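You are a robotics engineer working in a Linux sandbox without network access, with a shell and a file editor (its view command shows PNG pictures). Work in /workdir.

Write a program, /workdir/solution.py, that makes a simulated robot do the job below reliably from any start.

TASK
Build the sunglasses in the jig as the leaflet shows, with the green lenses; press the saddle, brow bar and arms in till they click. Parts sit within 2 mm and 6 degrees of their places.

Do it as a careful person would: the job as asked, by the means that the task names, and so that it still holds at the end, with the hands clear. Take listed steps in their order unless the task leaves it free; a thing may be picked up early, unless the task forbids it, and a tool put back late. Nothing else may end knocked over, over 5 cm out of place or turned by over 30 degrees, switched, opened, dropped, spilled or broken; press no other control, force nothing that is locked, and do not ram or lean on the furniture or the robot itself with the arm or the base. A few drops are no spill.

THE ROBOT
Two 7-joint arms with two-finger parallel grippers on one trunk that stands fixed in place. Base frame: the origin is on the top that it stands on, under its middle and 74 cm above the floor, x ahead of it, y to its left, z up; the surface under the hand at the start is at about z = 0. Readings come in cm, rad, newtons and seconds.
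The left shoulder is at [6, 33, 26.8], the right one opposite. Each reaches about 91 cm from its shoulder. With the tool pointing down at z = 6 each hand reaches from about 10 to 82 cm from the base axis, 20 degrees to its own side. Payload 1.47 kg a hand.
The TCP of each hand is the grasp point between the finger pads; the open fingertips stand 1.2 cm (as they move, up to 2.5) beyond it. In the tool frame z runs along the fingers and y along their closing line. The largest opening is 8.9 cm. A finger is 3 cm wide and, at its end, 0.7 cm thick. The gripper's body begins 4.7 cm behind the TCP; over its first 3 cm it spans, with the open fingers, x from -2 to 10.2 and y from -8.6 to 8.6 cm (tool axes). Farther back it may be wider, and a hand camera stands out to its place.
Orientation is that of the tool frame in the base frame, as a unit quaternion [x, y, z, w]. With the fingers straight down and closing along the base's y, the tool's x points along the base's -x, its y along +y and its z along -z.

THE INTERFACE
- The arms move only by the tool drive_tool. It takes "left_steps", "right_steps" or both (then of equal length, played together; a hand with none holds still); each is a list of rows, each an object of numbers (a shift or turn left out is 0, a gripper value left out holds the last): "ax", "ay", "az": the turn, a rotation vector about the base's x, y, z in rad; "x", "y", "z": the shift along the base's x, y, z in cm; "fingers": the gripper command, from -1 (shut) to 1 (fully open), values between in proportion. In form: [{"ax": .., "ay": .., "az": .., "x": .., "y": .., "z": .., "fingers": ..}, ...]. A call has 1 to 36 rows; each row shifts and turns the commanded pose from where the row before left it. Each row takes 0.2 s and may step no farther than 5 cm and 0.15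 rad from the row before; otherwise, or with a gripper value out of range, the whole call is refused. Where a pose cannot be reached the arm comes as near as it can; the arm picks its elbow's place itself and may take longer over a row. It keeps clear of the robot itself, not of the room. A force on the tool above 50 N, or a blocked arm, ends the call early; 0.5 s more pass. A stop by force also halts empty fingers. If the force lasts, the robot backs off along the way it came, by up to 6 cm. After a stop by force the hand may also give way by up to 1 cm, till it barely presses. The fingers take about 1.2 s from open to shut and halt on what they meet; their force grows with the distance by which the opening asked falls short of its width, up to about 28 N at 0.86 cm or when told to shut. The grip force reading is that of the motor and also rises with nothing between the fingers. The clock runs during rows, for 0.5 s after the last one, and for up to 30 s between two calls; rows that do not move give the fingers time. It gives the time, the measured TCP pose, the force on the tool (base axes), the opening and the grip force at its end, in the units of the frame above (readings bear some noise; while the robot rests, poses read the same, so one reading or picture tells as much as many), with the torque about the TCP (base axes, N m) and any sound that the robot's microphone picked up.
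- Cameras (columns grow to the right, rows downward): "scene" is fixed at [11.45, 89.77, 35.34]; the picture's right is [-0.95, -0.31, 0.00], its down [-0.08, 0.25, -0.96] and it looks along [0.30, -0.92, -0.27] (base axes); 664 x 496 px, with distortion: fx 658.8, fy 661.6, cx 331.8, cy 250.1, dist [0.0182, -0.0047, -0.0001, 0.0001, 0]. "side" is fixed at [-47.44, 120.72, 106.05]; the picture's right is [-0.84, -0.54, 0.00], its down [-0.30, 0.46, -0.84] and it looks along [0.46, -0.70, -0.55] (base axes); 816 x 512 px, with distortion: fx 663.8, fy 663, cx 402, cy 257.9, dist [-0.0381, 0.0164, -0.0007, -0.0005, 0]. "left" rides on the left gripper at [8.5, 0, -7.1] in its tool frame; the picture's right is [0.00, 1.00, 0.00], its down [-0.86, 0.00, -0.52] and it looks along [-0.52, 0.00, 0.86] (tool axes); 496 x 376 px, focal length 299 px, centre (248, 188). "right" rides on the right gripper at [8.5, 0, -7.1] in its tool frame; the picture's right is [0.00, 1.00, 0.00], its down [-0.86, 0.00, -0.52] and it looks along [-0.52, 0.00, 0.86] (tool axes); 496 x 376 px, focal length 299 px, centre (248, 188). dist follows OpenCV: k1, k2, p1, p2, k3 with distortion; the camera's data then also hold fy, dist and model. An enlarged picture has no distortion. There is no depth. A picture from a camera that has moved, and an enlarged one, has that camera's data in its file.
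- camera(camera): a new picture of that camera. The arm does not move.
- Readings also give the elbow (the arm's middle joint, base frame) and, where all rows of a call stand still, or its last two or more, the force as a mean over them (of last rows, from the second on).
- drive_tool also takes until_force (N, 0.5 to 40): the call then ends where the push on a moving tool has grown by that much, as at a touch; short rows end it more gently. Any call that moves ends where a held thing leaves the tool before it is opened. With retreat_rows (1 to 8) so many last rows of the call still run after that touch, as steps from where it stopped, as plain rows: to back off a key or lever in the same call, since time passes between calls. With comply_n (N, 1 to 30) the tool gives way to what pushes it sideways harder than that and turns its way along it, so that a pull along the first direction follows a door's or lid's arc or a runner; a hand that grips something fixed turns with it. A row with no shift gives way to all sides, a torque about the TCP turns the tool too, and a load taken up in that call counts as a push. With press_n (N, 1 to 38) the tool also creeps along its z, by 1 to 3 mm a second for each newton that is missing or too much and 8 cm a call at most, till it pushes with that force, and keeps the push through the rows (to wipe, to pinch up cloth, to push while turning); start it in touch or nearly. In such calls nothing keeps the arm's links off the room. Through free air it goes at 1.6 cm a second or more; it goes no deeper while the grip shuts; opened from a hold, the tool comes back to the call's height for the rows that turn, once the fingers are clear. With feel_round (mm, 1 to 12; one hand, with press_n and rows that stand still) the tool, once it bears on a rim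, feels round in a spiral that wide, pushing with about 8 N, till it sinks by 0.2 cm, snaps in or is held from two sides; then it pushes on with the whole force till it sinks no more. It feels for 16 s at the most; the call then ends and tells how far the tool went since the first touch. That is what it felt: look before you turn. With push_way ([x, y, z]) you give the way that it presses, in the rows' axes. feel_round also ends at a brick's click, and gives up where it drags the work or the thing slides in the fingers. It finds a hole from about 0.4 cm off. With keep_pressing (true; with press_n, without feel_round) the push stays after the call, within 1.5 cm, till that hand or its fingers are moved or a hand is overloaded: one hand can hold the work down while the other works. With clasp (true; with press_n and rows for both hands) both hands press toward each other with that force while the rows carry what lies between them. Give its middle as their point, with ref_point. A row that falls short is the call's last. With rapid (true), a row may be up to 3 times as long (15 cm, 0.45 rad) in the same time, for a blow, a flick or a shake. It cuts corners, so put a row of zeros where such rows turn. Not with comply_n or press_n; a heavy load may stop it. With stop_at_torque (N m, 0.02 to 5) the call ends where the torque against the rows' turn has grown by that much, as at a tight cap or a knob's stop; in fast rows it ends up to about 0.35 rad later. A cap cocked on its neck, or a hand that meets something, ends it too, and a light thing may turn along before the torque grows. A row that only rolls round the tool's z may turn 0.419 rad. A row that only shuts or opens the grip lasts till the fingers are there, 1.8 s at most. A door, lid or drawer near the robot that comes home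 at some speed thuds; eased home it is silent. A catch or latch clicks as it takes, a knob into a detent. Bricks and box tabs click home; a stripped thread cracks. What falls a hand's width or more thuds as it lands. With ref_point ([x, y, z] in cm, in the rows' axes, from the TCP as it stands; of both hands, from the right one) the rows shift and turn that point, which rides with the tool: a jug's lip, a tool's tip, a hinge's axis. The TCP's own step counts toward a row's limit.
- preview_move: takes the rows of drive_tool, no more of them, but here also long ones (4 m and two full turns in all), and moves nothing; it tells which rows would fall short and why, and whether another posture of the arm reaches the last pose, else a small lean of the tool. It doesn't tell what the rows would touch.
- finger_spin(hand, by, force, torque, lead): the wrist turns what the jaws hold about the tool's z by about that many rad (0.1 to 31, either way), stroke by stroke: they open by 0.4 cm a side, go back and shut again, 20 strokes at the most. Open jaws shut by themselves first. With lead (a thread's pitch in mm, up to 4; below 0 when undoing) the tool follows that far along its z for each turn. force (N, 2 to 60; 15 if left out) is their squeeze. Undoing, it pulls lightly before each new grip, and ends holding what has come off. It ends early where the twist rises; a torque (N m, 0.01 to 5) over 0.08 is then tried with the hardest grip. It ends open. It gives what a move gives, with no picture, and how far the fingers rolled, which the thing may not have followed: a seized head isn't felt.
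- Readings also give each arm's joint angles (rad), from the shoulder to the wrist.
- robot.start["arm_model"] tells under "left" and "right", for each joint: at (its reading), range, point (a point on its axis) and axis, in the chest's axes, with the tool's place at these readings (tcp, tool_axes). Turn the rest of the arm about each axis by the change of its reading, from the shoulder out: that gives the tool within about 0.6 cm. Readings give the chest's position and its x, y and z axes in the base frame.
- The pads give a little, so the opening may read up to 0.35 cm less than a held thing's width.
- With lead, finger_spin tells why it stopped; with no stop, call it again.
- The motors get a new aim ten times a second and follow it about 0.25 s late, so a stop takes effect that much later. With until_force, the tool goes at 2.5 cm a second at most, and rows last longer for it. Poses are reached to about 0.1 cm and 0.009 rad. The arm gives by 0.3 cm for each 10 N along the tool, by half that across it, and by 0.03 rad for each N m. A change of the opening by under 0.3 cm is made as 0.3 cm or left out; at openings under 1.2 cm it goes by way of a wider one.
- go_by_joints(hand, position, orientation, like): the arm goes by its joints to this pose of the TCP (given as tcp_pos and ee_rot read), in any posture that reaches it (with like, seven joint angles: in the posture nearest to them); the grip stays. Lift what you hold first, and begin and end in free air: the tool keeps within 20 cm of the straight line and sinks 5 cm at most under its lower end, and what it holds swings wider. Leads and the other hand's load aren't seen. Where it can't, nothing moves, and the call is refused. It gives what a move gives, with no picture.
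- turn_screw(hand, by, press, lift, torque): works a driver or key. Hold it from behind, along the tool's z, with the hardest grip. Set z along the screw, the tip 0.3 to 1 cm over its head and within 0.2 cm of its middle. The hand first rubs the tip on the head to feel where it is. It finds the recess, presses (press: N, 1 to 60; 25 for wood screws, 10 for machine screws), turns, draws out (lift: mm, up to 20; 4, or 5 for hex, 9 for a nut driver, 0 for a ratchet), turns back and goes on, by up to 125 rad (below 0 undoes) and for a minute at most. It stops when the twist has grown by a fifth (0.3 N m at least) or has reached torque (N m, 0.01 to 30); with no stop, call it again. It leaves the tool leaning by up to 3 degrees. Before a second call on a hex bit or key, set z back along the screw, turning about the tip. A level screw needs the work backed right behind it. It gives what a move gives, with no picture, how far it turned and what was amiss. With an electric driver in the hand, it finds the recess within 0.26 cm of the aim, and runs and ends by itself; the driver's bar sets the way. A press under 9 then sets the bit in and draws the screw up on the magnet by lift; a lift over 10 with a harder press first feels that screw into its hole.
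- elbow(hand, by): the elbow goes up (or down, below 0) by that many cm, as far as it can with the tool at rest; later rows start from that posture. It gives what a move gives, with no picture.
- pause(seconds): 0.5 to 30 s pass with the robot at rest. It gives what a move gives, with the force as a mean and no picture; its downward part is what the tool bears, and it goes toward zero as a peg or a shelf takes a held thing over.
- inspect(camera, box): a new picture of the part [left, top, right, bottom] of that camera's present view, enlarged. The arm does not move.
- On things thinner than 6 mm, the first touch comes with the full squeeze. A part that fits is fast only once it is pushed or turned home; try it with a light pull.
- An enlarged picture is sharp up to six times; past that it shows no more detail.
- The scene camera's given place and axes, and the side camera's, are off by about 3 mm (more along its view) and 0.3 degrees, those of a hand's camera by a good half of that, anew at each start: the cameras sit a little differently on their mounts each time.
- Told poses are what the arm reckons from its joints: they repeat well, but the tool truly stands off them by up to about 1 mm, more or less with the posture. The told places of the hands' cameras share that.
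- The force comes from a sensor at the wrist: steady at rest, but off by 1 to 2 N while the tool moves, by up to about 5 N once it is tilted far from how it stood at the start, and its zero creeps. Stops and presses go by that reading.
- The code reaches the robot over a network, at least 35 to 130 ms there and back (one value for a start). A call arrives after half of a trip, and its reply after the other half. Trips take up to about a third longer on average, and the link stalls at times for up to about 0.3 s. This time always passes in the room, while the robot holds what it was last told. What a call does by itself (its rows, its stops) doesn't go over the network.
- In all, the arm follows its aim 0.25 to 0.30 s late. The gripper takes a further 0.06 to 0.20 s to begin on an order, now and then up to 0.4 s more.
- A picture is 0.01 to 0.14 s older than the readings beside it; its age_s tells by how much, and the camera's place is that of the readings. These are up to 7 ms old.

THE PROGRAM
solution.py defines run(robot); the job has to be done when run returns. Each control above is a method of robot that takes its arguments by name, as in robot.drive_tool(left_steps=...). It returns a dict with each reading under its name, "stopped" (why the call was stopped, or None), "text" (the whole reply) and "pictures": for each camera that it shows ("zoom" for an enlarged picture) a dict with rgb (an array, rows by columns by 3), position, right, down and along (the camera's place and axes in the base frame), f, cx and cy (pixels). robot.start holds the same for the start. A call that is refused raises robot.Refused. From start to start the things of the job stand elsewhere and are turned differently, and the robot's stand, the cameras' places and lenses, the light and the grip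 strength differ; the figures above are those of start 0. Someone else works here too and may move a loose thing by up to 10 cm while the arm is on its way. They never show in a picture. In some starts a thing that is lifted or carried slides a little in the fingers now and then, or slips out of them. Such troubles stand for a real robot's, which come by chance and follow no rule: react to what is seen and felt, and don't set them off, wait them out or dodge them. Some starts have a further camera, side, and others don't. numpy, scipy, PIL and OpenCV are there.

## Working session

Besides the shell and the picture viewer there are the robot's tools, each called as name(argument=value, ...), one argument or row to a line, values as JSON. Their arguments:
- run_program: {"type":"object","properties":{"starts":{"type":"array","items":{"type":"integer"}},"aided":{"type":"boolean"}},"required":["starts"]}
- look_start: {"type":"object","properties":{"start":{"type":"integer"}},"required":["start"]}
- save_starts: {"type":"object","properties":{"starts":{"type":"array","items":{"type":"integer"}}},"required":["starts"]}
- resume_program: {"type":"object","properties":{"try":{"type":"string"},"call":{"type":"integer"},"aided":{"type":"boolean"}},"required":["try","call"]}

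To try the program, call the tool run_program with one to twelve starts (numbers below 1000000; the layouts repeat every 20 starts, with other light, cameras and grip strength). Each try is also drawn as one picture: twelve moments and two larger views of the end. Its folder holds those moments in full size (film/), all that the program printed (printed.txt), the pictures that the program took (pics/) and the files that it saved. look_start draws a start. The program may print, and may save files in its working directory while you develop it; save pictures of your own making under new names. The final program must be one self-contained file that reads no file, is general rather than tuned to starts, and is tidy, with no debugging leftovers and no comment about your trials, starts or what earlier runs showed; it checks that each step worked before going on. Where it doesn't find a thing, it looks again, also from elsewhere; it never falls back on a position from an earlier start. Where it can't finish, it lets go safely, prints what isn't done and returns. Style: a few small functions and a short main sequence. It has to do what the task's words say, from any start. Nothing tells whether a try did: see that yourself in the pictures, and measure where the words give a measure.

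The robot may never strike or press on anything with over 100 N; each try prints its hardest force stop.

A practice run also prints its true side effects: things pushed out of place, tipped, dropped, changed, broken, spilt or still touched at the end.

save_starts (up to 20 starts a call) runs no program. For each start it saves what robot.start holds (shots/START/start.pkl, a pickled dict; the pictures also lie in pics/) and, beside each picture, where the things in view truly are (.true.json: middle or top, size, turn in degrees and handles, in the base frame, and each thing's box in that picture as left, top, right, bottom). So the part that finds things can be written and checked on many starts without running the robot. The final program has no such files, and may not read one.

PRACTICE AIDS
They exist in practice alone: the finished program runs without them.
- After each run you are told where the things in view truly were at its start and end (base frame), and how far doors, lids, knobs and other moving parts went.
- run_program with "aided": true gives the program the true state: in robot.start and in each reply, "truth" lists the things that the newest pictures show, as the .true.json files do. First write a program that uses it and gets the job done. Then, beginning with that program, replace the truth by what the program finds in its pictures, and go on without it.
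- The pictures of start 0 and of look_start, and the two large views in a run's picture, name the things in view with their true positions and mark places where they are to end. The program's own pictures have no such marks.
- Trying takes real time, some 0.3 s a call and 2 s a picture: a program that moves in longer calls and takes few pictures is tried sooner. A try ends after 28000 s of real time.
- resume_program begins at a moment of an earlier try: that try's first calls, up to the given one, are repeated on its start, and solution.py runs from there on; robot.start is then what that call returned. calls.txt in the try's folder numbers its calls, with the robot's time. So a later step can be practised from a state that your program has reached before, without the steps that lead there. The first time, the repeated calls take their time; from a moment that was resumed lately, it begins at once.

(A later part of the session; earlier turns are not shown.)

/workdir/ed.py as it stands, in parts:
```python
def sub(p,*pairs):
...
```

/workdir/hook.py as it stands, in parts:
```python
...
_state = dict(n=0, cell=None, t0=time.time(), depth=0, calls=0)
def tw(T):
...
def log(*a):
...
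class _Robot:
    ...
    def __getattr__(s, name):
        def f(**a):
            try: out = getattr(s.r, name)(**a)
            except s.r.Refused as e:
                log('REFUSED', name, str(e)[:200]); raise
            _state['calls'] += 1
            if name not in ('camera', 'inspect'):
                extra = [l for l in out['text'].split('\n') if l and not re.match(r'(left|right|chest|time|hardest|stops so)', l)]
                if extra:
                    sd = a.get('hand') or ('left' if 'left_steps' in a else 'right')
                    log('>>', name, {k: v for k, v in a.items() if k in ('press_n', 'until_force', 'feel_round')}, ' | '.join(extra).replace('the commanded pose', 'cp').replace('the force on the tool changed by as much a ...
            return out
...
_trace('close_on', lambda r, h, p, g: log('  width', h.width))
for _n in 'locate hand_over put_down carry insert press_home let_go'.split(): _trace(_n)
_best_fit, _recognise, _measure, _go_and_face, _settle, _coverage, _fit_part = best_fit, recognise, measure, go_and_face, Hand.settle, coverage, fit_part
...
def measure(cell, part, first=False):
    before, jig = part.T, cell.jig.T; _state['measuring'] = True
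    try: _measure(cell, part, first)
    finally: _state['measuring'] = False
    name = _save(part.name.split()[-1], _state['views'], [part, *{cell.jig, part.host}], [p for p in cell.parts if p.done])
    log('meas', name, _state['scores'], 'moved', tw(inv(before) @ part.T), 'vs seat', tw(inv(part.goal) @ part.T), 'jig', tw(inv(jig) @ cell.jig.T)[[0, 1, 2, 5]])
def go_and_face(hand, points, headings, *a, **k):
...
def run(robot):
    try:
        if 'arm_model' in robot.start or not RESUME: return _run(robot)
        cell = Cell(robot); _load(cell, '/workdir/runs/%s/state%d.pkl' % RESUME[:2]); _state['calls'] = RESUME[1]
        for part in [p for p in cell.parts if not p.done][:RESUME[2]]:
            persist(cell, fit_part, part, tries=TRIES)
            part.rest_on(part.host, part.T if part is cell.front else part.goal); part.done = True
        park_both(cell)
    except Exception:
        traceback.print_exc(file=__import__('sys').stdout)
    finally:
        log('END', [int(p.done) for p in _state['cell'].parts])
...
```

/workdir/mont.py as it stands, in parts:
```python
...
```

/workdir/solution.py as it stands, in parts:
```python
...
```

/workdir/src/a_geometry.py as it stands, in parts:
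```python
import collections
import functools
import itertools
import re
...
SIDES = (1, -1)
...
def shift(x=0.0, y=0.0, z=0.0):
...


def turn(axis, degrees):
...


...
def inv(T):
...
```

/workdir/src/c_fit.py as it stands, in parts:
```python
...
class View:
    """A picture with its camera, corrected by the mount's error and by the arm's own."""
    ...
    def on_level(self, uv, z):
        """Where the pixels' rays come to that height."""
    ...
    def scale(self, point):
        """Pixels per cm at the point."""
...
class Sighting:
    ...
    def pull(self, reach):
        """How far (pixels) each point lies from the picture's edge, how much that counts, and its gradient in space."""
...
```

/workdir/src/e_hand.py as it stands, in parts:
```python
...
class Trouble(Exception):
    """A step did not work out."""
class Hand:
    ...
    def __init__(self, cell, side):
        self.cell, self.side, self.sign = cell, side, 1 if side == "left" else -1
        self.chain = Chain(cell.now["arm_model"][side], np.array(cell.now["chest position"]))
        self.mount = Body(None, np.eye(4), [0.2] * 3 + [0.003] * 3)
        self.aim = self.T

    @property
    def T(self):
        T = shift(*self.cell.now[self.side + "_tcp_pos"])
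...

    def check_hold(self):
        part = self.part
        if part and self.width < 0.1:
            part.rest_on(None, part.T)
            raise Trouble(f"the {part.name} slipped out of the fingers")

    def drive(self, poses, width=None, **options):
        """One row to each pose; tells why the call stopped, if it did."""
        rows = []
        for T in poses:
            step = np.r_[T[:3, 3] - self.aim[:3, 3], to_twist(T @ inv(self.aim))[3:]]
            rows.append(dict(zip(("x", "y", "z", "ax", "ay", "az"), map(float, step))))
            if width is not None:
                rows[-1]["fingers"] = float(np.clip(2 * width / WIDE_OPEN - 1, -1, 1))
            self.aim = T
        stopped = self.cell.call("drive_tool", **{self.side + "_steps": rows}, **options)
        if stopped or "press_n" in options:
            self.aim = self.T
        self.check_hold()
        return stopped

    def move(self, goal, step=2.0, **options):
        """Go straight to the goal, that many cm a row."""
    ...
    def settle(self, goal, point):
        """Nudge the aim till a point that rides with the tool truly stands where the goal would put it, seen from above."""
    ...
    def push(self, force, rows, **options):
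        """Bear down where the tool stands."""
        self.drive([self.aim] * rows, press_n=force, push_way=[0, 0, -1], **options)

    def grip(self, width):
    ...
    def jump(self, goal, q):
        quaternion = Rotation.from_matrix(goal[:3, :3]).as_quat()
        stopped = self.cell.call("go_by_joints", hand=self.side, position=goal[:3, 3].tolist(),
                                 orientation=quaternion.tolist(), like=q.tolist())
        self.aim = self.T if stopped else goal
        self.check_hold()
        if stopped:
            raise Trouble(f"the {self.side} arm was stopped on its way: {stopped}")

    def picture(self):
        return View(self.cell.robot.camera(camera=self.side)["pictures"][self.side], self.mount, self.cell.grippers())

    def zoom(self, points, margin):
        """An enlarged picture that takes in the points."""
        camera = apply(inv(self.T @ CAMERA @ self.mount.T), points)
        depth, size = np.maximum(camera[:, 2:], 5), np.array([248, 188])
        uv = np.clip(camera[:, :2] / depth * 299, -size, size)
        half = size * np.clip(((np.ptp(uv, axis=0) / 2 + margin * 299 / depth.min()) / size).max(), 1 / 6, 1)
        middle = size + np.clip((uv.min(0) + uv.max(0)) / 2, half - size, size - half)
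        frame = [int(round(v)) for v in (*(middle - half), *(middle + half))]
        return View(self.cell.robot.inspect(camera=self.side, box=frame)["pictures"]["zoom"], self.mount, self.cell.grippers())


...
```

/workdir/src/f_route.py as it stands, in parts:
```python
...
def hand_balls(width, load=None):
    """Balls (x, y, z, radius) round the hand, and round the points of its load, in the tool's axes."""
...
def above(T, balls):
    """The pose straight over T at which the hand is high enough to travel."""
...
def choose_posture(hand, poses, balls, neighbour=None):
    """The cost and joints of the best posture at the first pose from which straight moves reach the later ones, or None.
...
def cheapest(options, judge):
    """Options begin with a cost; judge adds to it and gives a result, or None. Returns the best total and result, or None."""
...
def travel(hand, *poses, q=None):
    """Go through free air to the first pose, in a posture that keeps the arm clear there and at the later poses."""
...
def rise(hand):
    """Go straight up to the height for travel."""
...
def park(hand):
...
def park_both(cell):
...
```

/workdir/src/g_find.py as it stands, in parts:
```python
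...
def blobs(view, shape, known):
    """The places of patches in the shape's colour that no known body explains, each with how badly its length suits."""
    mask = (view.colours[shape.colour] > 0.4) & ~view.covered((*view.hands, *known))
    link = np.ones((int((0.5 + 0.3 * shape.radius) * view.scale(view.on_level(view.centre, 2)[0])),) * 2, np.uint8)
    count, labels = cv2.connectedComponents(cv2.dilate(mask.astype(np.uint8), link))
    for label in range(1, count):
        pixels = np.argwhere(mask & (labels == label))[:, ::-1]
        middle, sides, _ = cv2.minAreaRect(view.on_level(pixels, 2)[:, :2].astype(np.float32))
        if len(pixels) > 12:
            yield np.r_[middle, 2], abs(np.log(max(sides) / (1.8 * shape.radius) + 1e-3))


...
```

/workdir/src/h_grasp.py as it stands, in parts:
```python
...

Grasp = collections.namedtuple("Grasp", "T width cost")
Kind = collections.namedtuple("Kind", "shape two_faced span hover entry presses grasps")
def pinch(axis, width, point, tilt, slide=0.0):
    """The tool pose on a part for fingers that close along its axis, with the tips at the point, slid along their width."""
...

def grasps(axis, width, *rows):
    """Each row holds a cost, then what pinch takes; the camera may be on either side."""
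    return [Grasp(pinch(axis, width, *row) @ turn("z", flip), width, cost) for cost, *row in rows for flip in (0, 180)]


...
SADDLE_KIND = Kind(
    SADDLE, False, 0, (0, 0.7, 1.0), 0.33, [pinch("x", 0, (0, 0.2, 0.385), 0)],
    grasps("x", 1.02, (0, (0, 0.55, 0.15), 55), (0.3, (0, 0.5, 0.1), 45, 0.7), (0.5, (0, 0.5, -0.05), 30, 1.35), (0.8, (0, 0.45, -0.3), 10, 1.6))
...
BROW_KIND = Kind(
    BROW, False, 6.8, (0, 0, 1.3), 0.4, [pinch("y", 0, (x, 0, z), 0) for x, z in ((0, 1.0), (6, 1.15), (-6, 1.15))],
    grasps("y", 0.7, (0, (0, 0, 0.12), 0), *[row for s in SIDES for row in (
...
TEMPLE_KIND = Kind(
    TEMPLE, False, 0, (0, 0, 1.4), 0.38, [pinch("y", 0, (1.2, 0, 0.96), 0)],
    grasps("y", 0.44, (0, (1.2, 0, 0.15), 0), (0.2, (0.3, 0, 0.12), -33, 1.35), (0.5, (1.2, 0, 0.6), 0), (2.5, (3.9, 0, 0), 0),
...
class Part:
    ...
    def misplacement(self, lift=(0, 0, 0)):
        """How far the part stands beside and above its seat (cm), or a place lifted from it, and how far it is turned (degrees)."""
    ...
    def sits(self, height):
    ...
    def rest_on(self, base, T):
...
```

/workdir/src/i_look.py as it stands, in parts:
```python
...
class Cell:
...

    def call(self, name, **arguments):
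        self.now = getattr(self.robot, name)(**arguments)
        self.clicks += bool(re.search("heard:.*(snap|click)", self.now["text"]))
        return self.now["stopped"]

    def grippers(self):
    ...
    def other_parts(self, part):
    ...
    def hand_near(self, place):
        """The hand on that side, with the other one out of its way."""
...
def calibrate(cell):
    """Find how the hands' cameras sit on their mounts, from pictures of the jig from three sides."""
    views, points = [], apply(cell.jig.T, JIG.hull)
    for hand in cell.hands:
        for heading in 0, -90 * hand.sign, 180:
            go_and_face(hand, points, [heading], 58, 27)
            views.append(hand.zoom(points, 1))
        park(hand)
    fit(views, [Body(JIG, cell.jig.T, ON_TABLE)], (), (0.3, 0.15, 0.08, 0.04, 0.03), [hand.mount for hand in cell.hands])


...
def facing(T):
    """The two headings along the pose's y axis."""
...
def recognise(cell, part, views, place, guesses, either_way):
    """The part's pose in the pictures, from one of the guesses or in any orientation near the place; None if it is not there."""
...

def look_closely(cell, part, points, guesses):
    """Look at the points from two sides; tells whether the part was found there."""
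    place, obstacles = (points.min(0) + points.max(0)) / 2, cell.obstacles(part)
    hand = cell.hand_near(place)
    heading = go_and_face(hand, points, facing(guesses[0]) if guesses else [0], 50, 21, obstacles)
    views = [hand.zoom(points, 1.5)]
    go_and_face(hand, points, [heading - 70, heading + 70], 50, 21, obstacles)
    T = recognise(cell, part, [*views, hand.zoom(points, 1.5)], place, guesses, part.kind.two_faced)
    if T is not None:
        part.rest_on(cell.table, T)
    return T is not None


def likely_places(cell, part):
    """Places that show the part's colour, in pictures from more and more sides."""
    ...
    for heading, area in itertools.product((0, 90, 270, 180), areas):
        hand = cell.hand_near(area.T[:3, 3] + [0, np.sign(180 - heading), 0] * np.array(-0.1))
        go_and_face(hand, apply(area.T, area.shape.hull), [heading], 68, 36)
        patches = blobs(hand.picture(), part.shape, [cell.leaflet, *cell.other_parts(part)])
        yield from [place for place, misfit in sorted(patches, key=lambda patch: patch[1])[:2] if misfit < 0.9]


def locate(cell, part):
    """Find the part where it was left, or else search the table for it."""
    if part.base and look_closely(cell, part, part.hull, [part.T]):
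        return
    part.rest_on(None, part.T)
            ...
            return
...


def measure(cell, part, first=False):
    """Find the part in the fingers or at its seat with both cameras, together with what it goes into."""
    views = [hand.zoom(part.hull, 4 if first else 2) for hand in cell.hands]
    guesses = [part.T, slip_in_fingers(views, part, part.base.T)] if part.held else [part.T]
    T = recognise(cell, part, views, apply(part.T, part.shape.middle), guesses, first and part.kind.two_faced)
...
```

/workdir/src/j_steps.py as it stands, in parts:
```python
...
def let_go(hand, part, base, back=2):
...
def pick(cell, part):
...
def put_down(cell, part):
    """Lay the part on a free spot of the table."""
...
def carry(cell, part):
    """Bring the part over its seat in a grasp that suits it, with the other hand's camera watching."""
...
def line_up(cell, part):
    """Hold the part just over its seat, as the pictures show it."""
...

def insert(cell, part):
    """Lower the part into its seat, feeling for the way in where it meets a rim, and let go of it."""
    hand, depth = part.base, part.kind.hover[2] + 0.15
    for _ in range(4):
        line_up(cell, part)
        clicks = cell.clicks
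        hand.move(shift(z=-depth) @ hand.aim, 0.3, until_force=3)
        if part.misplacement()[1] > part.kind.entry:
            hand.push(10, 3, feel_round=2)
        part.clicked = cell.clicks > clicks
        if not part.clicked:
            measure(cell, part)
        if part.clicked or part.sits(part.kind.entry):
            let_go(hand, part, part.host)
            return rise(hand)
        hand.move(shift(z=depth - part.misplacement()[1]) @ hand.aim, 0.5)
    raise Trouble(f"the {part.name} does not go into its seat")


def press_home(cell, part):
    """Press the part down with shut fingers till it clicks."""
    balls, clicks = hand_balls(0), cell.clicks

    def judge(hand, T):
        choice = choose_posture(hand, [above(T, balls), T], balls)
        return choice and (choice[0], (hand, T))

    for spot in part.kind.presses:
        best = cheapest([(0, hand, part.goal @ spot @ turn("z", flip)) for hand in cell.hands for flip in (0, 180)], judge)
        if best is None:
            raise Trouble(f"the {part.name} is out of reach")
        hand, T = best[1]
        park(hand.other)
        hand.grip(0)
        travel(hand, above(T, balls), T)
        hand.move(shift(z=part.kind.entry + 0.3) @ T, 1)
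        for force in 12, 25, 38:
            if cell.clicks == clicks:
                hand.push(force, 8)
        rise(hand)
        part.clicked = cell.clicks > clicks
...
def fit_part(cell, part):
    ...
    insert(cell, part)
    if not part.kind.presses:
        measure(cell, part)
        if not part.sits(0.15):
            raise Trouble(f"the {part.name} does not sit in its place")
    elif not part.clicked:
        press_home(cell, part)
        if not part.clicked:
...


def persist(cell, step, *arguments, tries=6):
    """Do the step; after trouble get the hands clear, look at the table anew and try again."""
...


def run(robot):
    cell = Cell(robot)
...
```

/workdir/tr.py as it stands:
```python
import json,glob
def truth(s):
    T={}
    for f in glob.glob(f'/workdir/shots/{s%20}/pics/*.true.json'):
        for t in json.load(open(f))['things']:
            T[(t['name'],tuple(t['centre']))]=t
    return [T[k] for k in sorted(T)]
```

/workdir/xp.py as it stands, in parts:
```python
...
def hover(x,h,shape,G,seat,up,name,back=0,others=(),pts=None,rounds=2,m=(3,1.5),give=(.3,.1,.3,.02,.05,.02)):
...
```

```bash
cd /workdir; cat > e1.py <<'E'
from ed import sub
sub('e_hand.py',
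('''        self.aim = self.T

    @property
    def T(self):''','''        self.aim, self.idle_force = self.T, 0.0

    @property
    def T(self):'''),
('''    def check_hold(self):
        part = self.part
        if part and self.width < 0.1:''','''    def check_hold(self, stopped):
        part = self.part
        if part and (self.width < 0.1 or "held thing left" in (stopped or "")):'''),
('''            self.aim = self.T
        self.check_hold()
        return stopped''','''            self.aim = self.T
        self.check_hold(stopped)
        return stopped'''),
('''        """Bear down where the tool stands."""
        self.drive([self.aim] * rows, press_n=force, push_way=[0, 0, -1], **options)
''','''        """Bear straight down where the tool stands, then ease off."""
        straight = {"comply_n": 2}
        for newtons, count, manner in (force, rows, options or straight), (1, 5, straight):
            self.drive([self.aim] * count, press_n=float(np.clip(newtons + self.idle_force, 1, 38)), push_way=[0, 0, -1], **manner)
'''),
('''        self.aim = self.T if stopped else goal
        self.check_hold()
''','''        self.aim, self.idle_force = self.T if stopped else goal, self.cell.now[self.side + "_ft_force"][2]
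        self.check_hold(stopped)
'''),
('''View(self.cell.robot.camera(camera=self.side)["pictures"][self.side], self.mount, self.cell.grippers())''',
 '''View(self.cell.ask("camera", camera=self.side)["pictures"][self.side], self.mount, self.cell.grippers())'''),
('''View(self.cell.robot.inspect(camera=self.side, box=frame)["pictures"]["zoom"], self.mount, self.cell.grippers())''',
 '''View(self.cell.ask("inspect", camera=self.side, box=frame)["pictures"]["zoom"], self.mount, self.cell.grippers())'''))
sub('i_look.py',
('''    def call(self, name, **arguments):
        self.now = getattr(self.robot, name)(**arguments)
        self.clicks += bool(re.search("heard:.*(snap|click)", self.now["text"]))
        return self.now["stopped"]
''','''    def ask(self, name, **arguments):
        reply = getattr(self.robot, name)(**arguments)
        self.clicks += bool(re.search("heard:.*(snap|click)", reply["text"]))
        return reply

    def act(self, name, **arguments):
        self.now = self.ask(name, **arguments)
        return self.now["stopped"]
'''),
('''def look_closely(cell, part, points, guesses):
    """Look at the points from two sides; tells whether the part was found there."""
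    place, obstacles = (points.min(0) + points.max(0)) / 2, cell.obstacles(part)
    hand = cell.hand_near(place)
    heading = go_and_face(hand, points, facing(guesses[0]) if guesses else [0], 50, 21, obstacles)
    views = [hand.zoom(points, 1.5)]
    go_and_face(hand, points, [heading - 70, heading + 70], 50, 21, obstacles)
    T = recognise(cell, part, [*views, hand.zoom(points, 1.5)], place, guesses, part.kind.two_faced)
    if T is not None:
        part.rest_on(cell.table, T)
    return T is not None
''','''def close_views(cell, part, points, headings):
    """Pictures of the points from two sides."""
    hand, obstacles = cell.hand_near(points.mean(0)), cell.obstacles(part)
    heading = go_and_face(hand, points, headings, 50, 21, obstacles)
    first = hand.zoom(points, 1.5)
    go_and_face(hand, points, [heading - 70, heading + 70], 50, 21, obstacles)
    return [first, hand.zoom(points, 1.5)]


def look_closely(cell, part, points, guesses):
    """Tells whether the part was found at the points."""
    views = close_views(cell, part, points, facing(guesses[0]) if guesses else [0])
    T = recognise(cell, part, views, (points.min(0) + points.max(0)) / 2, guesses, part.kind.two_faced)
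    if T is not None:
        part.rest_on(part.base or cell.table, T)
    return T is not None
'''),
('''def measure(cell, part, first=False):
    """Find the part in the fingers or at its seat with both cameras, together with what it goes into."""
    views = [hand.zoom(part.hull, 4 if first else 2) for hand in cell.hands]
''','''def measure(cell, part, first=False, views=None):
    """Find the part in the fingers or at its seat, together with what it goes into."""
    views = views or [hand.zoom(part.hull, 4 if first else 2) for hand in cell.hands]
'''))
import re
s=open('src/e_hand.py').read().replace('self.cell.call(','self.cell.act(');open('src/e_hand.py','w').write(s)
sub('h_grasp.py',
('''def grasps(axis''','''def poke(x, z, lean=0):
    """The tool pose for pressing on a part's top with one fingertip, or when it leans with that tip's corner."""
    return pinch("y", POKE_WIDTH, (x, -POKE_WIDTH / 2 - 0.375, z), lean, -1.5 * np.sign(lean))


def grasps(axis'''),
('''Grasp = collections''','''POKE_WIDTH = 1.3
Grasp = collections'''),
('[pinch("x", 0, (0, 0.2, 0.385), 0)]','[poke(0, 0.26, s * 35) for s in SIDES]'),
('[pinch("y", 0, (x, 0, z), 0) for x, z in ((0, 1.0), (6, 1.15), (-6, 1.15))]','[poke(0, 1.0), poke(6, 1.15), poke(-6, 1.15)]'),
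('[pinch("y", 0, (1.2, 0, 0.96), 0)]','[poke(1.2, 0.96)]'))
s=open('src/j_steps.py').read()
a=s.index('def insert(');b=s.index('def persist(')
s=s[:a]+'''def insert(cell, part):
    """Lower the part into its seat, feeling for the way in where it meets a rim, and let go of it."""
    hand, depth = part.base, part.kind.hover[2] + 0.15
    for attempt in range(4):
        line_up(cell, part)
        clicks = cell.clicks
        hand.move(shift(z=-depth) @ hand.aim, 0.3, until_force=3)
        if part.misplacement()[1] > part.kind.entry:
            hand.push(6, 10)
        if part.misplacement()[1] > part.kind.entry and attempt:
            hand.push(10, 3, feel_round=2)
        part.clicked = cell.clicks > clicks
        if not part.clicked:
            measure(cell, part)
        if part.clicked or part.sits(part.kind.entry):
            let_go(hand, part, part.host)
            return rise(hand)
        hand.move(shift(z=depth - part.misplacement()[1]) @ hand.aim, 0.5)
    raise Trouble(f"the {part.name} does not go into its seat")


def press(cell, part, spot):
    """Press on a spot of the part, harder and harder till it clicks."""
    balls, clicks = hand_balls(POKE_WIDTH), cell.clicks

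    def judge(hand, T):
        choice = choose_posture(hand, [above(T, balls), T], balls)
        return choice and (choice[0], (hand, T))

    best = cheapest([(0, hand, part.goal @ spot @ turn("z", flip)) for hand in cell.hands for flip in (0, 180)], judge)
    if best:
        hand, T = best[1]
        park(hand.other)
        hand.grip(POKE_WIDTH)
        travel(hand, above(T, balls), T)
        hand.move(shift(z=part.kind.entry + 0.3) @ T, 1)
        hand.settle(shift(z=part.kind.entry + 0.3) @ T, T[:3, 3])
        for force in 15, 26, 38:
            if cell.clicks == clicks:
                hand.push(force, 8)
        part.clicked |= cell.clicks > clicks
        rise(hand)


def press_home(cell, part):
    """Press the part down till it has clicked and is seen to lie flush."""
    for spot in part.kind.presses:
        if not part.clicked or part.misplacement()[1] > 0.12:
            press(cell, part, spot)
        measure(cell, part, views=close_views(cell, part, part.hull, facing(part.T)))
        if part.clicked and part.sits(0.12):
            return
        if not part.clicked and not part.sits(part.kind.entry):
            break
    if not part.clicked and not part.sits(0.05):
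        raise Trouble(f"the {part.name} did not click")


def fit_part(cell, part):
    if not part.held and not part.clicked:
        locate(cell, part)
        if not part.sits(part.kind.entry):
            pick(cell, part)
    if part.held:
        carry(cell, part)
        insert(cell, part)
    if part.kind.presses:
        return press_home(cell, part)
    measure(cell, part)
    if not part.sits(part.kind.entry):
        raise Trouble(f"the {part.name} does not sit in its place")


def clear_away(cell):
    for hand in cell.hands:
        if hand.part:
            put_down(cell, hand.part)
    park_both(cell)


'''+s[b:]
a=s.index('    for hand in cell.hands:\n        if hand.part:\n            put_down(cell, hand.part)\n    park_both(cell)', s.index('def run('))
s=s[:a]+'''    with contextlib.suppress(Trouble):
        persist(cell, clear_away, tries=3)
'''
open('src/j_steps.py','w').write(s)
sub('a_geometry.py',('import collections\n','import collections\nimport contextlib\n'))
s=open('hook.py').read()
s=s.replace('''def measure(cell, part, first=False):
    before, jig = part.T, cell.jig.T; _state['measuring'] = True
    try: _measure(cell, part, first)''','''_fit = fit
def fit(views, bodies, *a, **k):
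    r = _fit(views, bodies, *a, **k)
    if _state.get('measuring') and len(bodies) > 1:
        def sup(s):
            gap, weight, _, _ = s.pull(0.03)
            return '%.2f/%d' % ((weight / (1 + (gap / max(0.025 * s.scale, 1)) ** 2))[s.contour].sum() / (s.contour.sum() + 1e-9), s.contour.sum())
        _state['host'] = ' | '.join(' '.join(sup(s) for s in r if s.body is b) for b in bodies[1:])
    return r
def measure(cell, part, first=False, views=None):
    before, jig = part.T, cell.jig.T; _state['measuring'] = True
    try: _measure(cell, part, first, views)''').replace("tw(inv(jig) @ cell.jig.T)[[0, 1, 2, 5]])","tw(inv(jig) @ cell.jig.T)[[0, 1, 2, 5]], _state.get('host'))")
s=s.replace("if extra:","if extra or 'press_n' in a:").replace("insert press_home let_go","insert press let_go")
open('hook.py','w').write(s)
E
python e1.py; cat ed.py build.py two.txt; python build.py dev "RESUME=('027_start0',143,4); TRIES=2"
```

```text
def sub(p,*pairs):
    p='/workdir/src/'+p if '/' not in p else p
    s=open(p).read()
    for a,b in pairs:
        assert s.count(a)>=1,(p,a)
        s=s.replace(a,b)
    open(p,'w').write(s)
import glob,sys
s=''.join(open(f).read() for f in sorted(glob.glob('/workdir/src/[a-z]_*.py')))
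if len(sys.argv)>1:
    s+=open('/workdir/hook.py').read()+''.join(a+'\n' for a in sys.argv[2:])
open('/workdir/solution.py','w').write(s); compile(s,'solution.py','exec'); print(len(s.split('\n')),'lines')
_p=persist
def persist(cell,step,*a,tries=6): return _p(cell,step,*a,tries=min(tries,2))
1655 lines
```

resume_program(
  try="027_start0",
  call=143,
)

```text
start 0: the program ran to its end; ended at 441 s after 92 calls; force stops 0; side effects: none; picture: runs/031_start0/film.png
truly, at the start (base frame, cm): frame front middle [29.3, 35.3, 3.1], turned -106.0 degrees; green lens middle [24.2, -20.4, 3.4], turned -88.0 degrees; green lens middle [35.8, -20.0, 3.4], turned -88.0 degrees; nose saddle middle [39.6, 21.0, 1.5], turned -125.0 degrees; brow bar middle [36.5, 33.2, 2.9], turned -106.0 degrees; temple arm middle [33.2, -30.3, 3.2], turned -88.0 degrees; temple arm middle [33.4, -36.5, 3.2], turned -88.0 degrees; yellow lens middle [41.6, -19.9, 3.4], turned -88.0 degrees; yellow lens middle [30.0, -20.2, 3.4], turned -88.0 degrees; frame jig middle [35.9, 0.5, 2.9], turned -90.0 degrees; left sunglasses parts board middle [36.0, 33.4, 2.1], turned -106.0 degrees; sunglasses leaflet middle [62.9, 0.5, 13.3], turned -90.0 degrees; right sunglasses parts board middle [33.3, -28.3, 2.1], turned -88.0 degrees
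truly, at the end (base frame, cm): frame front middle [30.2, 0.7, 3.7], turned -90.0 degrees; green lens middle [29.7, 4.2, 4.1], turned 91.0 degrees; green lens middle [29.7, -2.7, 4.1], turned -89.0 degrees; nose saddle middle [39.6, 21.0, 1.5], turned -125.0 degrees; brow bar middle [36.5, 33.2, 2.9], turned -106.0 degrees; temple arm middle [33.1, -30.3, 3.2], turned -88.0 degrees; temple arm middle [33.3, -36.5, 3.2], turned -88.0 degrees; yellow lens middle [30.0, -20.2, 3.4], turned -88.0 degrees; yellow lens middle [41.5, -19.8, 3.4], turned -88.0 degrees; right sunglasses parts board middle [33.2, -28.3, 2.1], turned -88.0 degrees; left sunglasses parts board middle [36.0, 33.4, 2.1], turned -106.0 degrees
  236/ 215 #0  survey 
  248/ 223 #7   jig [ 35.84   0.95 -88.96] L [  36.38   33.36 -105.45] R [ 33.28 -28.17 -88.06] leaf [54.  0.  2.] -59.0 75.0
  248/ 223 #7  calibrate 
  279/ 242 #21   mounts [ 0.12 -0.03 -0.2   0.26  0.04 -0.01] [-0.07  0.08  0.2   0.08 -0.07 -0.02]
  279/ 242 #21  survey 
  279/ 244 #23   jig [ 35.71   0.82 -89.24] L [  36.05   33.37 -105.65] R [ 33.25 -28.27 -88.1 ] leaf [54.  1.  2.] -59.0 74.0
  279/ 244 #23  stock_take 
  284/ 247 #25   green [np.float64(8.6), np.float64(-3.1)]
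  284/ 247 #25  locate frame front
Trouble: the frame front was not found
  360/ 293 #57  survey 
  364/ 297 #60   jig [ 35.71   0.84 -89.25] L [  36.06   33.36 -105.66] R [ 33.25 -28.26 -88.1 ] leaf [54.  1. -2.] -59.0 74.0
  364/ 297 #60  locate frame front
Trouble: the frame front was not found
Not done: frame front, green lens, green lens, nose saddle, brow bar, temple arm, temple arm
  441/ 342 #92  END [0, 0, 0, 0, 0, 0, 0]
```

```bash
cd /workdir; sed -i "s/if 'arm_model' in robot.start or not RESUME/if robot.start['time'] == 0 or not RESUME/" hook.py; ls runs/031_start0/pics | grep png | tr '\n' ' '; cat ds.py | head -40
```

```text
171_zoom.png 178_left.png 179_right.png 181_zoom.png 183_zoom.png 186_zoom.png 189_zoom.png 191_zoom.png 194_zoom.png 196_left.png 197_right.png 199_zoom.png 203_left.png 206_right.png 208_right.png 212_left.png 215_right.png 217_right.png 221_left.png 223_left.png 226_right.png 230_left.png 232_left.png 235_right.png 238_left.png 239_right.png 241_left.png 244_right.png 246_right.png 250_left.png 253_right.png 255_right.png 259_left.png 261_left.png 264_right.png 267_left.png 269_left.png 273_right.png from vis import *
from tr import truth
import os
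RUNS=[f'020_start{s}' for s in (42,44,45,47,48,50,51,52,55,56,57,59)]+[f'019_start{s}' for s in (21,23,26)]
def pose(t): return shift(*t['centre'][:2])@turn('z',t['yaw'])
def mk(p,m): return View(p,m,[Body(hand_shape(round(p['wl'],1),False),p['TL']),Body(hand_shape(round(p['wr'],1),False),p['TR'])])
class D:
    def __init__(s,run):
        s.run=run; s.n=int(run.split('start')[1]); s.T={t['name']:t for t in truth(s.n)}; s.all=truth(s.n)
        f=f'/workdir/v/cal_{run}.pkl'
        s.m={k:Body(None,np.eye(4),[.2]*3+[.003]*3) for k in ('left','right')}
        s.jig=Body(JIG,pose(s.T['frame jig']),[.3,.3,.01,.0005,.0005,.02])
        if os.path.exists(f): s.m['left'].T,s.m['right'].T,s.jig.T=pickle.load(open(f,'rb'))
        else:
            V=[v for k in s.m for v in s.views('jig_'+k,k)]
            fit(V,[s.jig],cameras=list(s.m.values()),reaches=(.3,.15,.08,.04,.03))
            pickle.dump((s.m['left'].T,s.m['right'].T,s.jig.T),open(f,'wb'))
    def views(s,name,side): return [mk(pickle.load(open(f,'rb')),s.m[side]) for f in sorted(glob.glob(f'/workdir/runs/{s.run}/{name}*.pkl'))]
def tw(T):
    v=to_twist(T); return np.r_[v[:3],np.degrees(v[3:])]
if __name__=='__main__':
    for r in RUNS:
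        d=D(r); print(r,tw(d.jig.T),tw(d.m['left'].T),tw(d.m['right'].T))
```

```bash
cd /workdir; python mont.py 3 1 n runs/031_start0/pics/{203_left,206_right,208_right,215_right,223_left,232_left}.png
```

```text
(no output)
```

View /workdir/v/a.png

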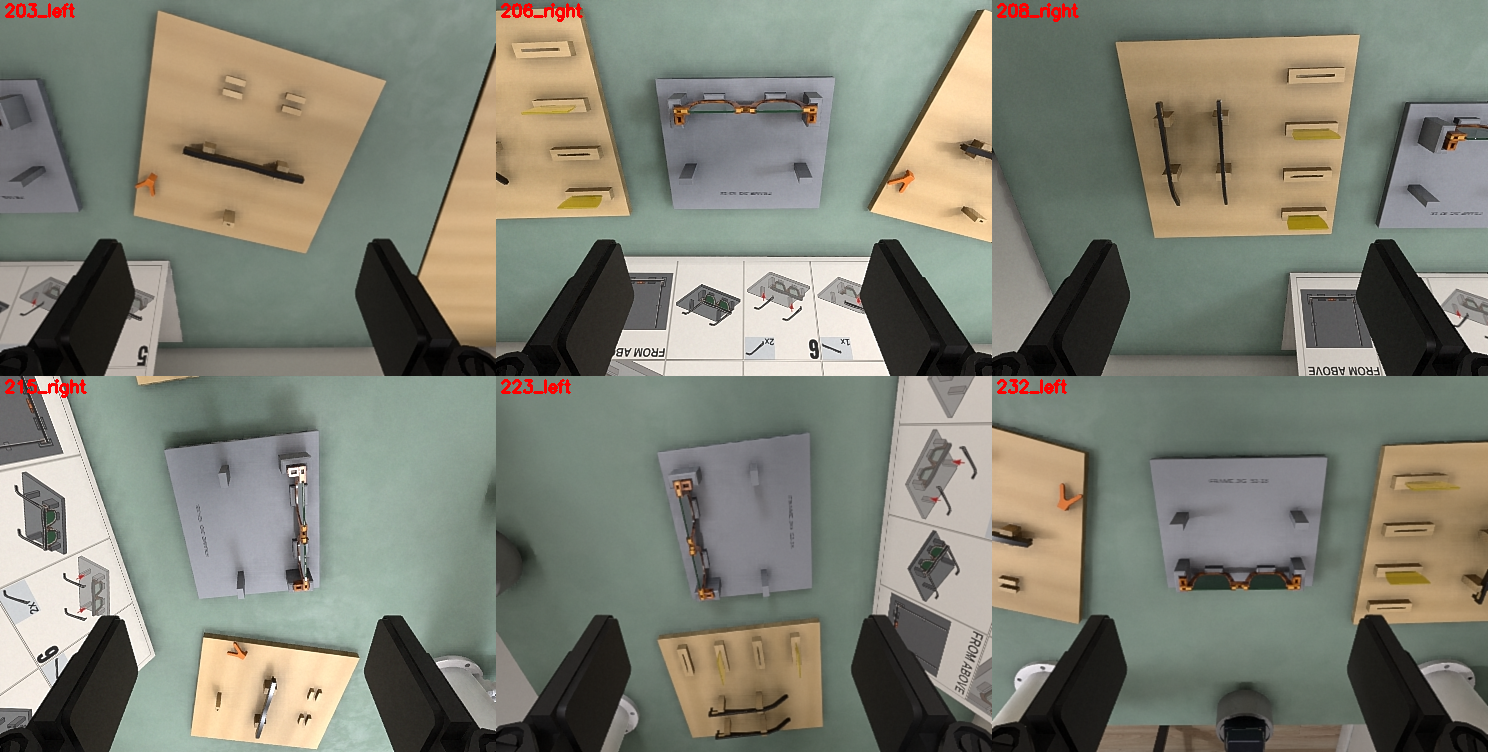

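```bash
cd /workdir; cat > e1.py <<'E'
from ed import sub
sub('g_find.py',
('''    link = np.ones((int((0.5 + 0.3 * shape.radius) * view.scale(view.on_level(view.centre, 2)[0])),) * 2, np.uint8)
    count, labels = cv2.connectedComponents(cv2.dilate(mask.astype(np.uint8), link))
    for label in range(1, count):
        pixels = np.argwhere(mask & (labels == label))[:, ::-1]
        middle, sides, _ = cv2.minAreaRect(view.on_level(pixels, 2)[:, :2].astype(np.float32))
        if len(pixels) > 12:
            yield np.r_[middle, 2], abs(np.log(max(sides) / (1.8 * shape.radius) + 1e-3))
''','''    patches = {}
    for share in 0.3, 0.8:
        link = np.ones((int((0.5 + share * shape.radius) * view.scale(view.on_level(view.centre, 2)[0])),) * 2, np.uint8)
        count, labels = cv2.connectedComponents(cv2.dilate(mask.astype(np.uint8), link))
        for label in range(1, count):
            pixels = np.argwhere(mask & (labels == label))[:, ::-1]
            middle, sides, _ = cv2.minAreaRect(view.on_level(pixels, 2)[:, :2].astype(np.float32))
            if len(pixels) > 12:
                patches[middle] = abs(np.log(max(sides) / (1.8 * shape.radius) + 1e-3))
    return [np.r_[middle, 2] for middle in sorted(patches, key=patches.get) if patches[middle] < 0.9]
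'''),
('"""The places of patches in the shape\'s colour that no known body explains, each with how badly its length suits."""',
 '"""The places of patches in the shape\'s colour that no known body explains, those whose length suits best first."""'))
sub('i_look.py',
('''        patches = blobs(hand.picture(), part.shape, [cell.leaflet, *cell.other_parts(part)])
        yield from [place for place, misfit in sorted(patches, key=lambda patch: patch[1])[:2] if misfit < 0.9]
''','''        yield from blobs(hand.picture(), part.shape, [cell.leaflet, *cell.other_parts(part)])[:2]
'''),
('''        hand = cell.hand_near(area.T[:3, 3] + [0, np.sign(180 - heading), 0] * np.array(-0.1))
''','''        hand = cell.hand_near(area.T[:3, 3] - [0, np.sin(np.radians(heading)), 0])
'''),
('''    if part.base and look_closely(cell, part, part.hull, [part.T]):
''','''    if part.base is None and np.linalg.norm(part.misplacement()[:2]) < 5:
        part.rest_on(part.host, part.goal)
    if part.base and look_closely(cell, part, part.hull, [part.T]):
'''))
sub('j_steps.py',
('''    if part.kind.presses:
        return press_home(cell, part)
    measure(cell, part)
    if not part.sits(part.kind.entry):
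        raise''','''        if not part.kind.presses:
            measure(cell, part)
    if part.kind.presses:
        press_home(cell, part)
    elif not part.sits(part.kind.entry):
        raise'''))
E
python e1.py; python build.py dev "RESUME=('027_start0',143,4); TRIES=2"
```

```text
1660 lines
```

resume_program(
  try="027_start0",
  call=143,
)

```text
start 0: the program ran to its end; ended at 523 s after 210 calls; force stops 0; side effects: none; picture: runs/032_start0/film.png
truly, at the start (base frame, cm): frame front middle [29.3, 35.3, 3.1], turned -106.0 degrees; green lens middle [24.2, -20.4, 3.4], turned -88.0 degrees; green lens middle [35.8, -20.0, 3.4], turned -88.0 degrees; nose saddle middle [39.6, 21.0, 1.5], turned -125.0 degrees; brow bar middle [36.5, 33.2, 2.9], turned -106.0 degrees; temple arm middle [33.2, -30.3, 3.2], turned -88.0 degrees; temple arm middle [33.4, -36.5, 3.2], turned -88.0 degrees; yellow lens middle [41.6, -19.9, 3.4], turned -88.0 degrees; yellow lens middle [30.0, -20.2, 3.4], turned -88.0 degrees; frame jig middle [35.9, 0.5, 2.9], turned -90.0 degrees; left sunglasses parts board middle [36.0, 33.4, 2.1], turned -106.0 degrees; sunglasses leaflet middle [62.9, 0.5, 13.3], turned -90.0 degrees; right sunglasses parts board middle [33.3, -28.3, 2.1], turned -88.0 degrees
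truly, at the end (base frame, cm): frame front middle [30.1, 0.7, 3.7], turned -90.0 degrees; green lens middle [29.6, 4.2, 4.1], turned 90.0 degrees; green lens middle [29.6, -2.7, 4.1], turned -90.0 degrees; nose saddle middle [29.9, 0.7, 4.2], turned -87.0 degrees; brow bar middle [29.6, 0.7, 5.9], turned -90.0 degrees; temple arm middle [33.1, -30.2, 3.2], turned -88.0 degrees; temple arm middle [36.9, -6.1, 5.2], turned -90.0 degrees; yellow lens middle [30.0, -20.1, 3.4], turned -88.0 degrees; yellow lens middle [41.6, -19.8, 3.4], turned -88.0 degrees; right sunglasses parts board middle [33.2, -28.2, 2.1], turned -88.0 degrees; frame jig middle [35.6, 0.7, 2.9], turned -90.0 degrees; sunglasses leaflet middle [62.9, 0.5, 13.3], turned -90.0 degrees; left sunglasses parts board middle [36.1, 33.4, 2.1], turned -106.0 degrees
y there; nothing moved
  469/ 211 #293  REFUSED go_by_joints it found no way there; nothing moved
  471/ 212 #295  REFUSED go_by_joints it found no way there; nothing moved
  473/ 213 #297  REFUSED go_by_joints it found no way there; nothing moved
  474/ 214 #298  REFUSED go_by_joints it found no way there; nothing moved
  477/ 215 #300  REFUSED go_by_joints it found no way there; nothing moved
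  479/ 217 #302  REFUSED go_by_joints it found no way there; nothing moved
  481/ 218 #303  REFUSED go_by_joints it found no way there; nothing moved
  482/ 219 #304  REFUSED go_by_joints it found no way there; nothing moved
  482/ 219 #304  !!!!! TROUBLE the right arm found no way
Trouble: the right arm found no way
  482/ 219 #304  survey 
  490/ 224 #308   jig [ 35.73   0.84 -89.3 ] L [  36.07   33.31 -105.69] R [ 33.26 -28.19 -88.21] leaf [54.  1. -2.] -59.0 74.0
  490/ 224 #308  ===== temple arm state 308
  490/ 224 #308  locate temple arm
  498/ 229 #312   seen d020_arm [0.59] (array([ 33.13, -30.17,   3.14]), 'low 1.73', array([ 0.04, -0.06, -0.01,  0.13,  0.01, -0.13]))
  498/ 229 #312  plan_pick temple arm
  498/ 230 #312    right grasp 4 w0.44 open 1.84 tilt 1
  502/ 232 #313  REFUSED go_by_joints it found no way there; nothing moved
  504/ 233 #314  REFUSED go_by_joints it found no way there; nothing moved
  505/ 234 #315  REFUSED go_by_joints it found no way there; nothing moved
  507/ 235 #316  REFUSED go_by_joints it found no way there; nothing moved
  509/ 236 #318  REFUSED go_by_joints it found no way there; nothing moved
  511/ 237 #320  REFUSED go_by_joints it found no way there; nothing moved
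  514/ 239 #322  REFUSED go_by_joints it found no way there; nothing moved
  515/ 239 #323  REFUSED go_by_joints it found no way there; nothing moved
  517/ 240 #325  REFUSED go_by_joints it found no way there; nothing moved
  520/ 242 #327  REFUSED go_by_joints it found no way there; nothing moved
  521/ 243 #328  REFUSED go_by_joints it found no way there; nothing moved
  522/ 243 #329  REFUSED go_by_joints it found no way there; nothing moved
  522/ 243 #329  !!!!! TROUBLE the right arm found no way
Trouble: the right arm found no way
Traceback (most recent call last):
  File "solution.py", line 1651, in run
    persist(cell, fit_part, part, tries=TRIES)
    ~~~~~~~^^^^^^^^^^^^^^^^^^^^^^^^^^^^^^^^^^^
  File "solution.py", line 1511, in persist
    raise Trouble("too many tries")
<run_path>.Trouble: too many tries
  522/ 243 #329  END [1, 1, 1, 1, 1, 1, 0]
```

```bash
cd /workdir; cat > pr.sh <<'E'
#!/bin/bash
# pr.sh run [from] [to] : condensed log
f=$(ls -d runs/$1* | head -1)/printed.txt
sed -n "${2:-1},${3:-9999}p" $f | sed -e 's/; cp now lies on the row.s line, as far along as the tool got//' -e 's/drive_tool //' -e 's/  */ /g' -e 's/\[ /[/g' -e 's/np.float64//g' | grep -vE "^ ?[0-9/ ]+ #[0-9]+ (let_go|close_on|plan_pick|carry|insert|locate) " | cut -c1-${W:-230}
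E
chmod +x pr.sh; ./pr.sh 032 1 105
```

```text
 236/ 0 #143 ===== nose saddle state 143
 248/ 8 #151 seen d001_saddle [0.82] (array([39.68, 21.04, 1.52]), 'low 1.20', array([-0.02, -0.01, 0.02, -0.3 , 0.04, -0.11]))
 248/ 9 #151 left grasp 1 w1.02 open 2.42 tilt 17
 256/ 14 #155 coverage 1.00 d002_ready
 260/ 16 #157 width 1.0
 273/ 28 #163 observer right [-89. 91.] 96 tilt 40
 273/ 31 #165 meas d003_saddle [0.65] moved [0.06 -0.01 0.1 -0.83 1.02 0.78] vs seat [0.07 0.74 6.62 -0.84 1.13 0.94] jig [-0.01 0.01 -0.01 -0.08] 0.33/1 0.72/109 | 0.52/82 0.68/132
 277/ 35 #169 meas d004_saddle [0.67] moved [-0.08 -0.02 -0.09 0.72 -1.79 -0.36] vs seat [-0.07 0.69 0.89 0.66 -1.46 -0.41] jig [-0.02 0. 0.07 -0.06] 0.35/47 0.58/70 | 0.65/85 0.58/118
 278/ 37 #170 settle 0 [0.03 0.03 0.03]
 278/ 39 #171 >> {'until_force': 3} stopped in row 4 (left hand): FORCE [32.32 0.77 7.01] [-0.2 -0.5 -0.3]
 280/ 40 #173 meas d005_saddle [0.67] moved [0.01 -0.02 0.03 -0.77 0.82 -0.68] vs seat [-0. 0.03 0.3 -0.46 0.93 -0.57] jig [0. 0.01 0.07 -0.09] 0.43/42 0.62/57 | 0.61/57 0.64/79
 284/ 43 #176 press nose saddle
 295/ 50 #182 settle 0 0.012470063677550769
 295/ 52 #183 >> {'press_n': 15.1} heard: snap [28.84 0.6 8.32] [0.9 2.4 16. ]
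 297/ 55 #184 >> {'press_n': 1.1} [28.64 0.7 8.48] [-0.4 -0.9 1.1]
 304/ 60 #189 meas d006_saddle [0.68] moved [0.02 0.04 -0.22 -0.2 -0.87 2.2 ] vs seat [-0.01 0. 0.02 -0.61 0.09 1.67] jig [-0. 0.01 -0.04 0.2 ] 0.71/4 0.75/44 | 0.75/104 0.70/95
 304/ 60 #189 ===== brow bar state 189
 310/ 64 #193 seen d007_bar [0.64] (array([36.55, 33.28, 2.87]), 'low 1.92', array([-0.06, -0.02, 0.01, -0.51, 0.39, -0.08]))
 310/ 65 #193 left grasp 0 w0.70 open 2.10 tilt 1
 317/ 69 #197 coverage 0.81 d008_ready
 321/ 71 #199 width 0.68
 333/ 84 #205 observer right [0. 180.] 180 tilt 40
 333/ 87 #207 meas d009_bar [0.69] moved [0.01 0.02 0.06 2.07 -0.59 0.44] vs seat [0.01 0.11 6.83 1.78 -0.78 0.01] jig [0.04 0. -0.08 -0.01] 0.64/282 0.54/47 | 0.76/17 0.64/176
 337/ 93 #211 meas d010_bar [0.64] moved [0.05 0.01 -0.02 0.26 -0.02 -0.18] vs seat [0.01 0.02 1.33 0.5 -0. -0.08] jig [-0.01 -0.04 -0.01 0.03] 0.66/206 0.63/106 | 0.74/14 0.64/273
 339/ 95 #212 settle 0 [0.01 -0.01 0.01]
 339/ 98 #213 >> {'until_force': 3} stopped in row 5 (left hand): FORCE [29.8 0.76 8.24] [0.1 -0.3 1. ]
 341/ 101 #215 meas d011_bar [0.61] moved [-0.01 -0.01 -0. -0.39 -0.06 -0.04] vs seat [-0.02 0.04 0.15 -0.19 -0.14 -0.03] jig [-0. -0. -0.01 0.05] 0.67/186 0.64/108 | 0.63/21 0.63/115
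 345/ 107 #218 press brow bar
 358/ 114 #227 settle 3 0.007230004316113536
 358/ 117 #228 >> {'press_n': 15.0} heard: snap [29.22 0.6 8.85] [3.4 0.5 12.9]
 360/ 121 #229 >> {'press_n': 1.0} [28.85 0.72 9.08] [-1.2 -2.6 2.6]
 376/ 130 #236 meas d012_bar [0.7] moved [0.03 -0.13 -0.07 -0.73 0.2 0.11] vs seat [-0.01 -0.03 0.08 -0.75 -0.02 -0.17] jig [0.02 0.01 -0. 0. ] 0.66/394 0.66/300 | 0.71/244 0.63/203
 376/ 130 #236 ===== temple arm state 236
 381/ 134 #240 seen d013_arm [0.63] (array([33.31, -36.43, 3.17]), 'low 1.77', array([-0.18, 0.07, -0.01, 1.01, -0.18, -0.23]))
 381/ 135 #240 right grasp 5 w0.44 open 1.84 tilt 1
 387/ 139 #244 coverage 0.83 d014_ready
 391/ 141 #246 width 0.44
 402/ 151 #251 observer left [-89. 91.] 264 tilt 40
 402/ 154 #253 meas d015_arm [0.76] moved [0.09 0.01 0.1 1.39 0.51 0.2 ] vs seat [0.14 -0.13 6.98 1.6 0.41 0.33] jig [-0.01 -0.04 0. -0.02] 0.60/85 0.78/167 | 0.62/49 0.43/214
 407/ 160 #257 meas d016_arm [0.72] moved [-0.02 -0.02 -0.02 -2.77 0. -0.02] vs seat [-0.03 -0.05 1.45 -2.33 0.22 0.25] jig [-0.03 -0.01 0.01 -0.01] 0.61/126 0.80/104 | 0.65/47 0.62/79
 413/ 164 #262 settle 4 [0.02 0.07 0.04]
 413/ 166 #263 >> {'until_force': 3} stopped in row 5 (right hand): FORCE [31.67 -6.13 9.23] [-0.5 0. 0.6]
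 414/ 170 #264 >> {'press_n': 6.6} [31.74 -6.11 8.7 ] [-1.4 -1.2 8. ]
 417/ 173 #265 >> {'press_n': 1.6} [31.64 -6.19 8.73] [-0.5 0.4 1.1]
 419/ 175 #267 meas d017_arm [0.74] moved [-0. 0.04 0.01 -0.14 -0.05 0.02] vs seat [-0.04 -0.01 0.16 -0.05 0.07 -0. ] jig [-0.01 0. 0.01 -0.05] 0.62/129 0.75/105 | 0.61/38 0.52/81
 422/ 178 #269 press temple arm
 436/ 185 #274 settle 0 0.027218130014624364
 436/ 189 #275 >> {'press_n': 15.3} heard: snap [31.93 -7.29 9.07] [-1.7 2.4 16.1]
 439/ 192 #276 >> {'press_n': 1.3} [31.67 -6.96 9.07] [0.7 -0.3 1.1]
 454/ 200 #283 meas d018_arm [0.65] moved [-0.02 0. -0.14 0.68 0.44 -0.11] vs seat [-0.02 -0.03 0.06 0.61 0.49 -0.08] jig [0.02 -0. -0.04 0.02] 0.76/280 0.76/214 | 0.68/96 0.56/190
 454/ 200 #283 ===== temple arm state 283
 458/ 204 #287 seen d019_arm [0.58] (array([33.15, -30.18, 3.15]), 'low 1.74', array([-0.15, 0.11, -0.02, 1.14, -0.07, -0.17]))
 458/ 205 #287 right grasp 4 w0.44 open 1.84 tilt 1
 461/ 206 #288 REFUSED go_by_joints it found no way there; nothing moved
 463/ 208 #289 REFUSED go_by_joints it found no way there; nothing moved
 465/ 209 #290 REFUSED go_by_joints it found no way there; nothing moved
 466/ 209 #291 REFUSED go_by_joints it found no way there; nothing moved
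 469/ 211 #293 REFUSED go_by_joints it found no way there; nothing moved
 471/ 212 #295 REFUSED go_by_joints it found no way there; nothing moved
 473/ 213 #297 REFUSED go_by_joints it found no way there; nothing moved
 474/ 214 #298 REFUSED go_by_joints it found no way there; nothing moved
 477/ 215 #300 REFUSED go_by_joints it found no way there; nothing moved
 479/ 217 #302 REFUSED go_by_joints it found no way there; nothing moved
 481/ 218 #303 REFUSED go_by_joints it found no way there; nothing moved
 482/ 219 #304 REFUSED go_by_joints it found no way there; nothing moved
 482/ 219 #304 !!!!! TROUBLE the right arm found no way
Trouble: the right arm found no way
 482/ 219 #304 survey 
 490/ 224 #308 jig [35.73 0.84 -89.3 ] L [36.07 33.31 -105.69] R [33.26 -28.19 -88.21] leaf [54. 1. -2.] -59.0 74.0
 490/ 224 #308 ===== temple arm state 308
 498/ 229 #312 seen d020_arm [0.59] (array([33.13, -30.17, 3.14]), 'low 1.73', array([0.04, -0.06, -0.01, 0.13, 0.01, -0.13]))
 498/ 230 #312 right grasp 4 w0.44 open 1.84 tilt 1
 502/ 232 #313 REFUSED go_by_joints it found no way there; nothing moved
 504/ 233 #314 REFUSED go_by_joints it found no way there; nothing moved
 505/ 234 #315 REFUSED go_by_joints it found no way there; nothing moved
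 507/ 235 #316 REFUSED go_by_joints it found no way there; nothing moved
 509/ 236 #318 REFUSED go_by_joints it found no way there; nothing moved
 511/ 237 #320 REFUSED go_by_joints it found no way there; nothing moved
 514/ 239 #322 REFUSED go_by_joints it found no way there; nothing moved
 515/ 239 #323 REFUSED go_by_joints it found no way there; nothing moved
 517/ 240 #325 REFUSED go_by_joints it found no way there; nothing moved
 520/ 242 #327 REFUSED go_by_joints it found no way there; nothing moved
 521/ 243 #328 REFUSED go_by_joints it found no way there; nothing moved
```

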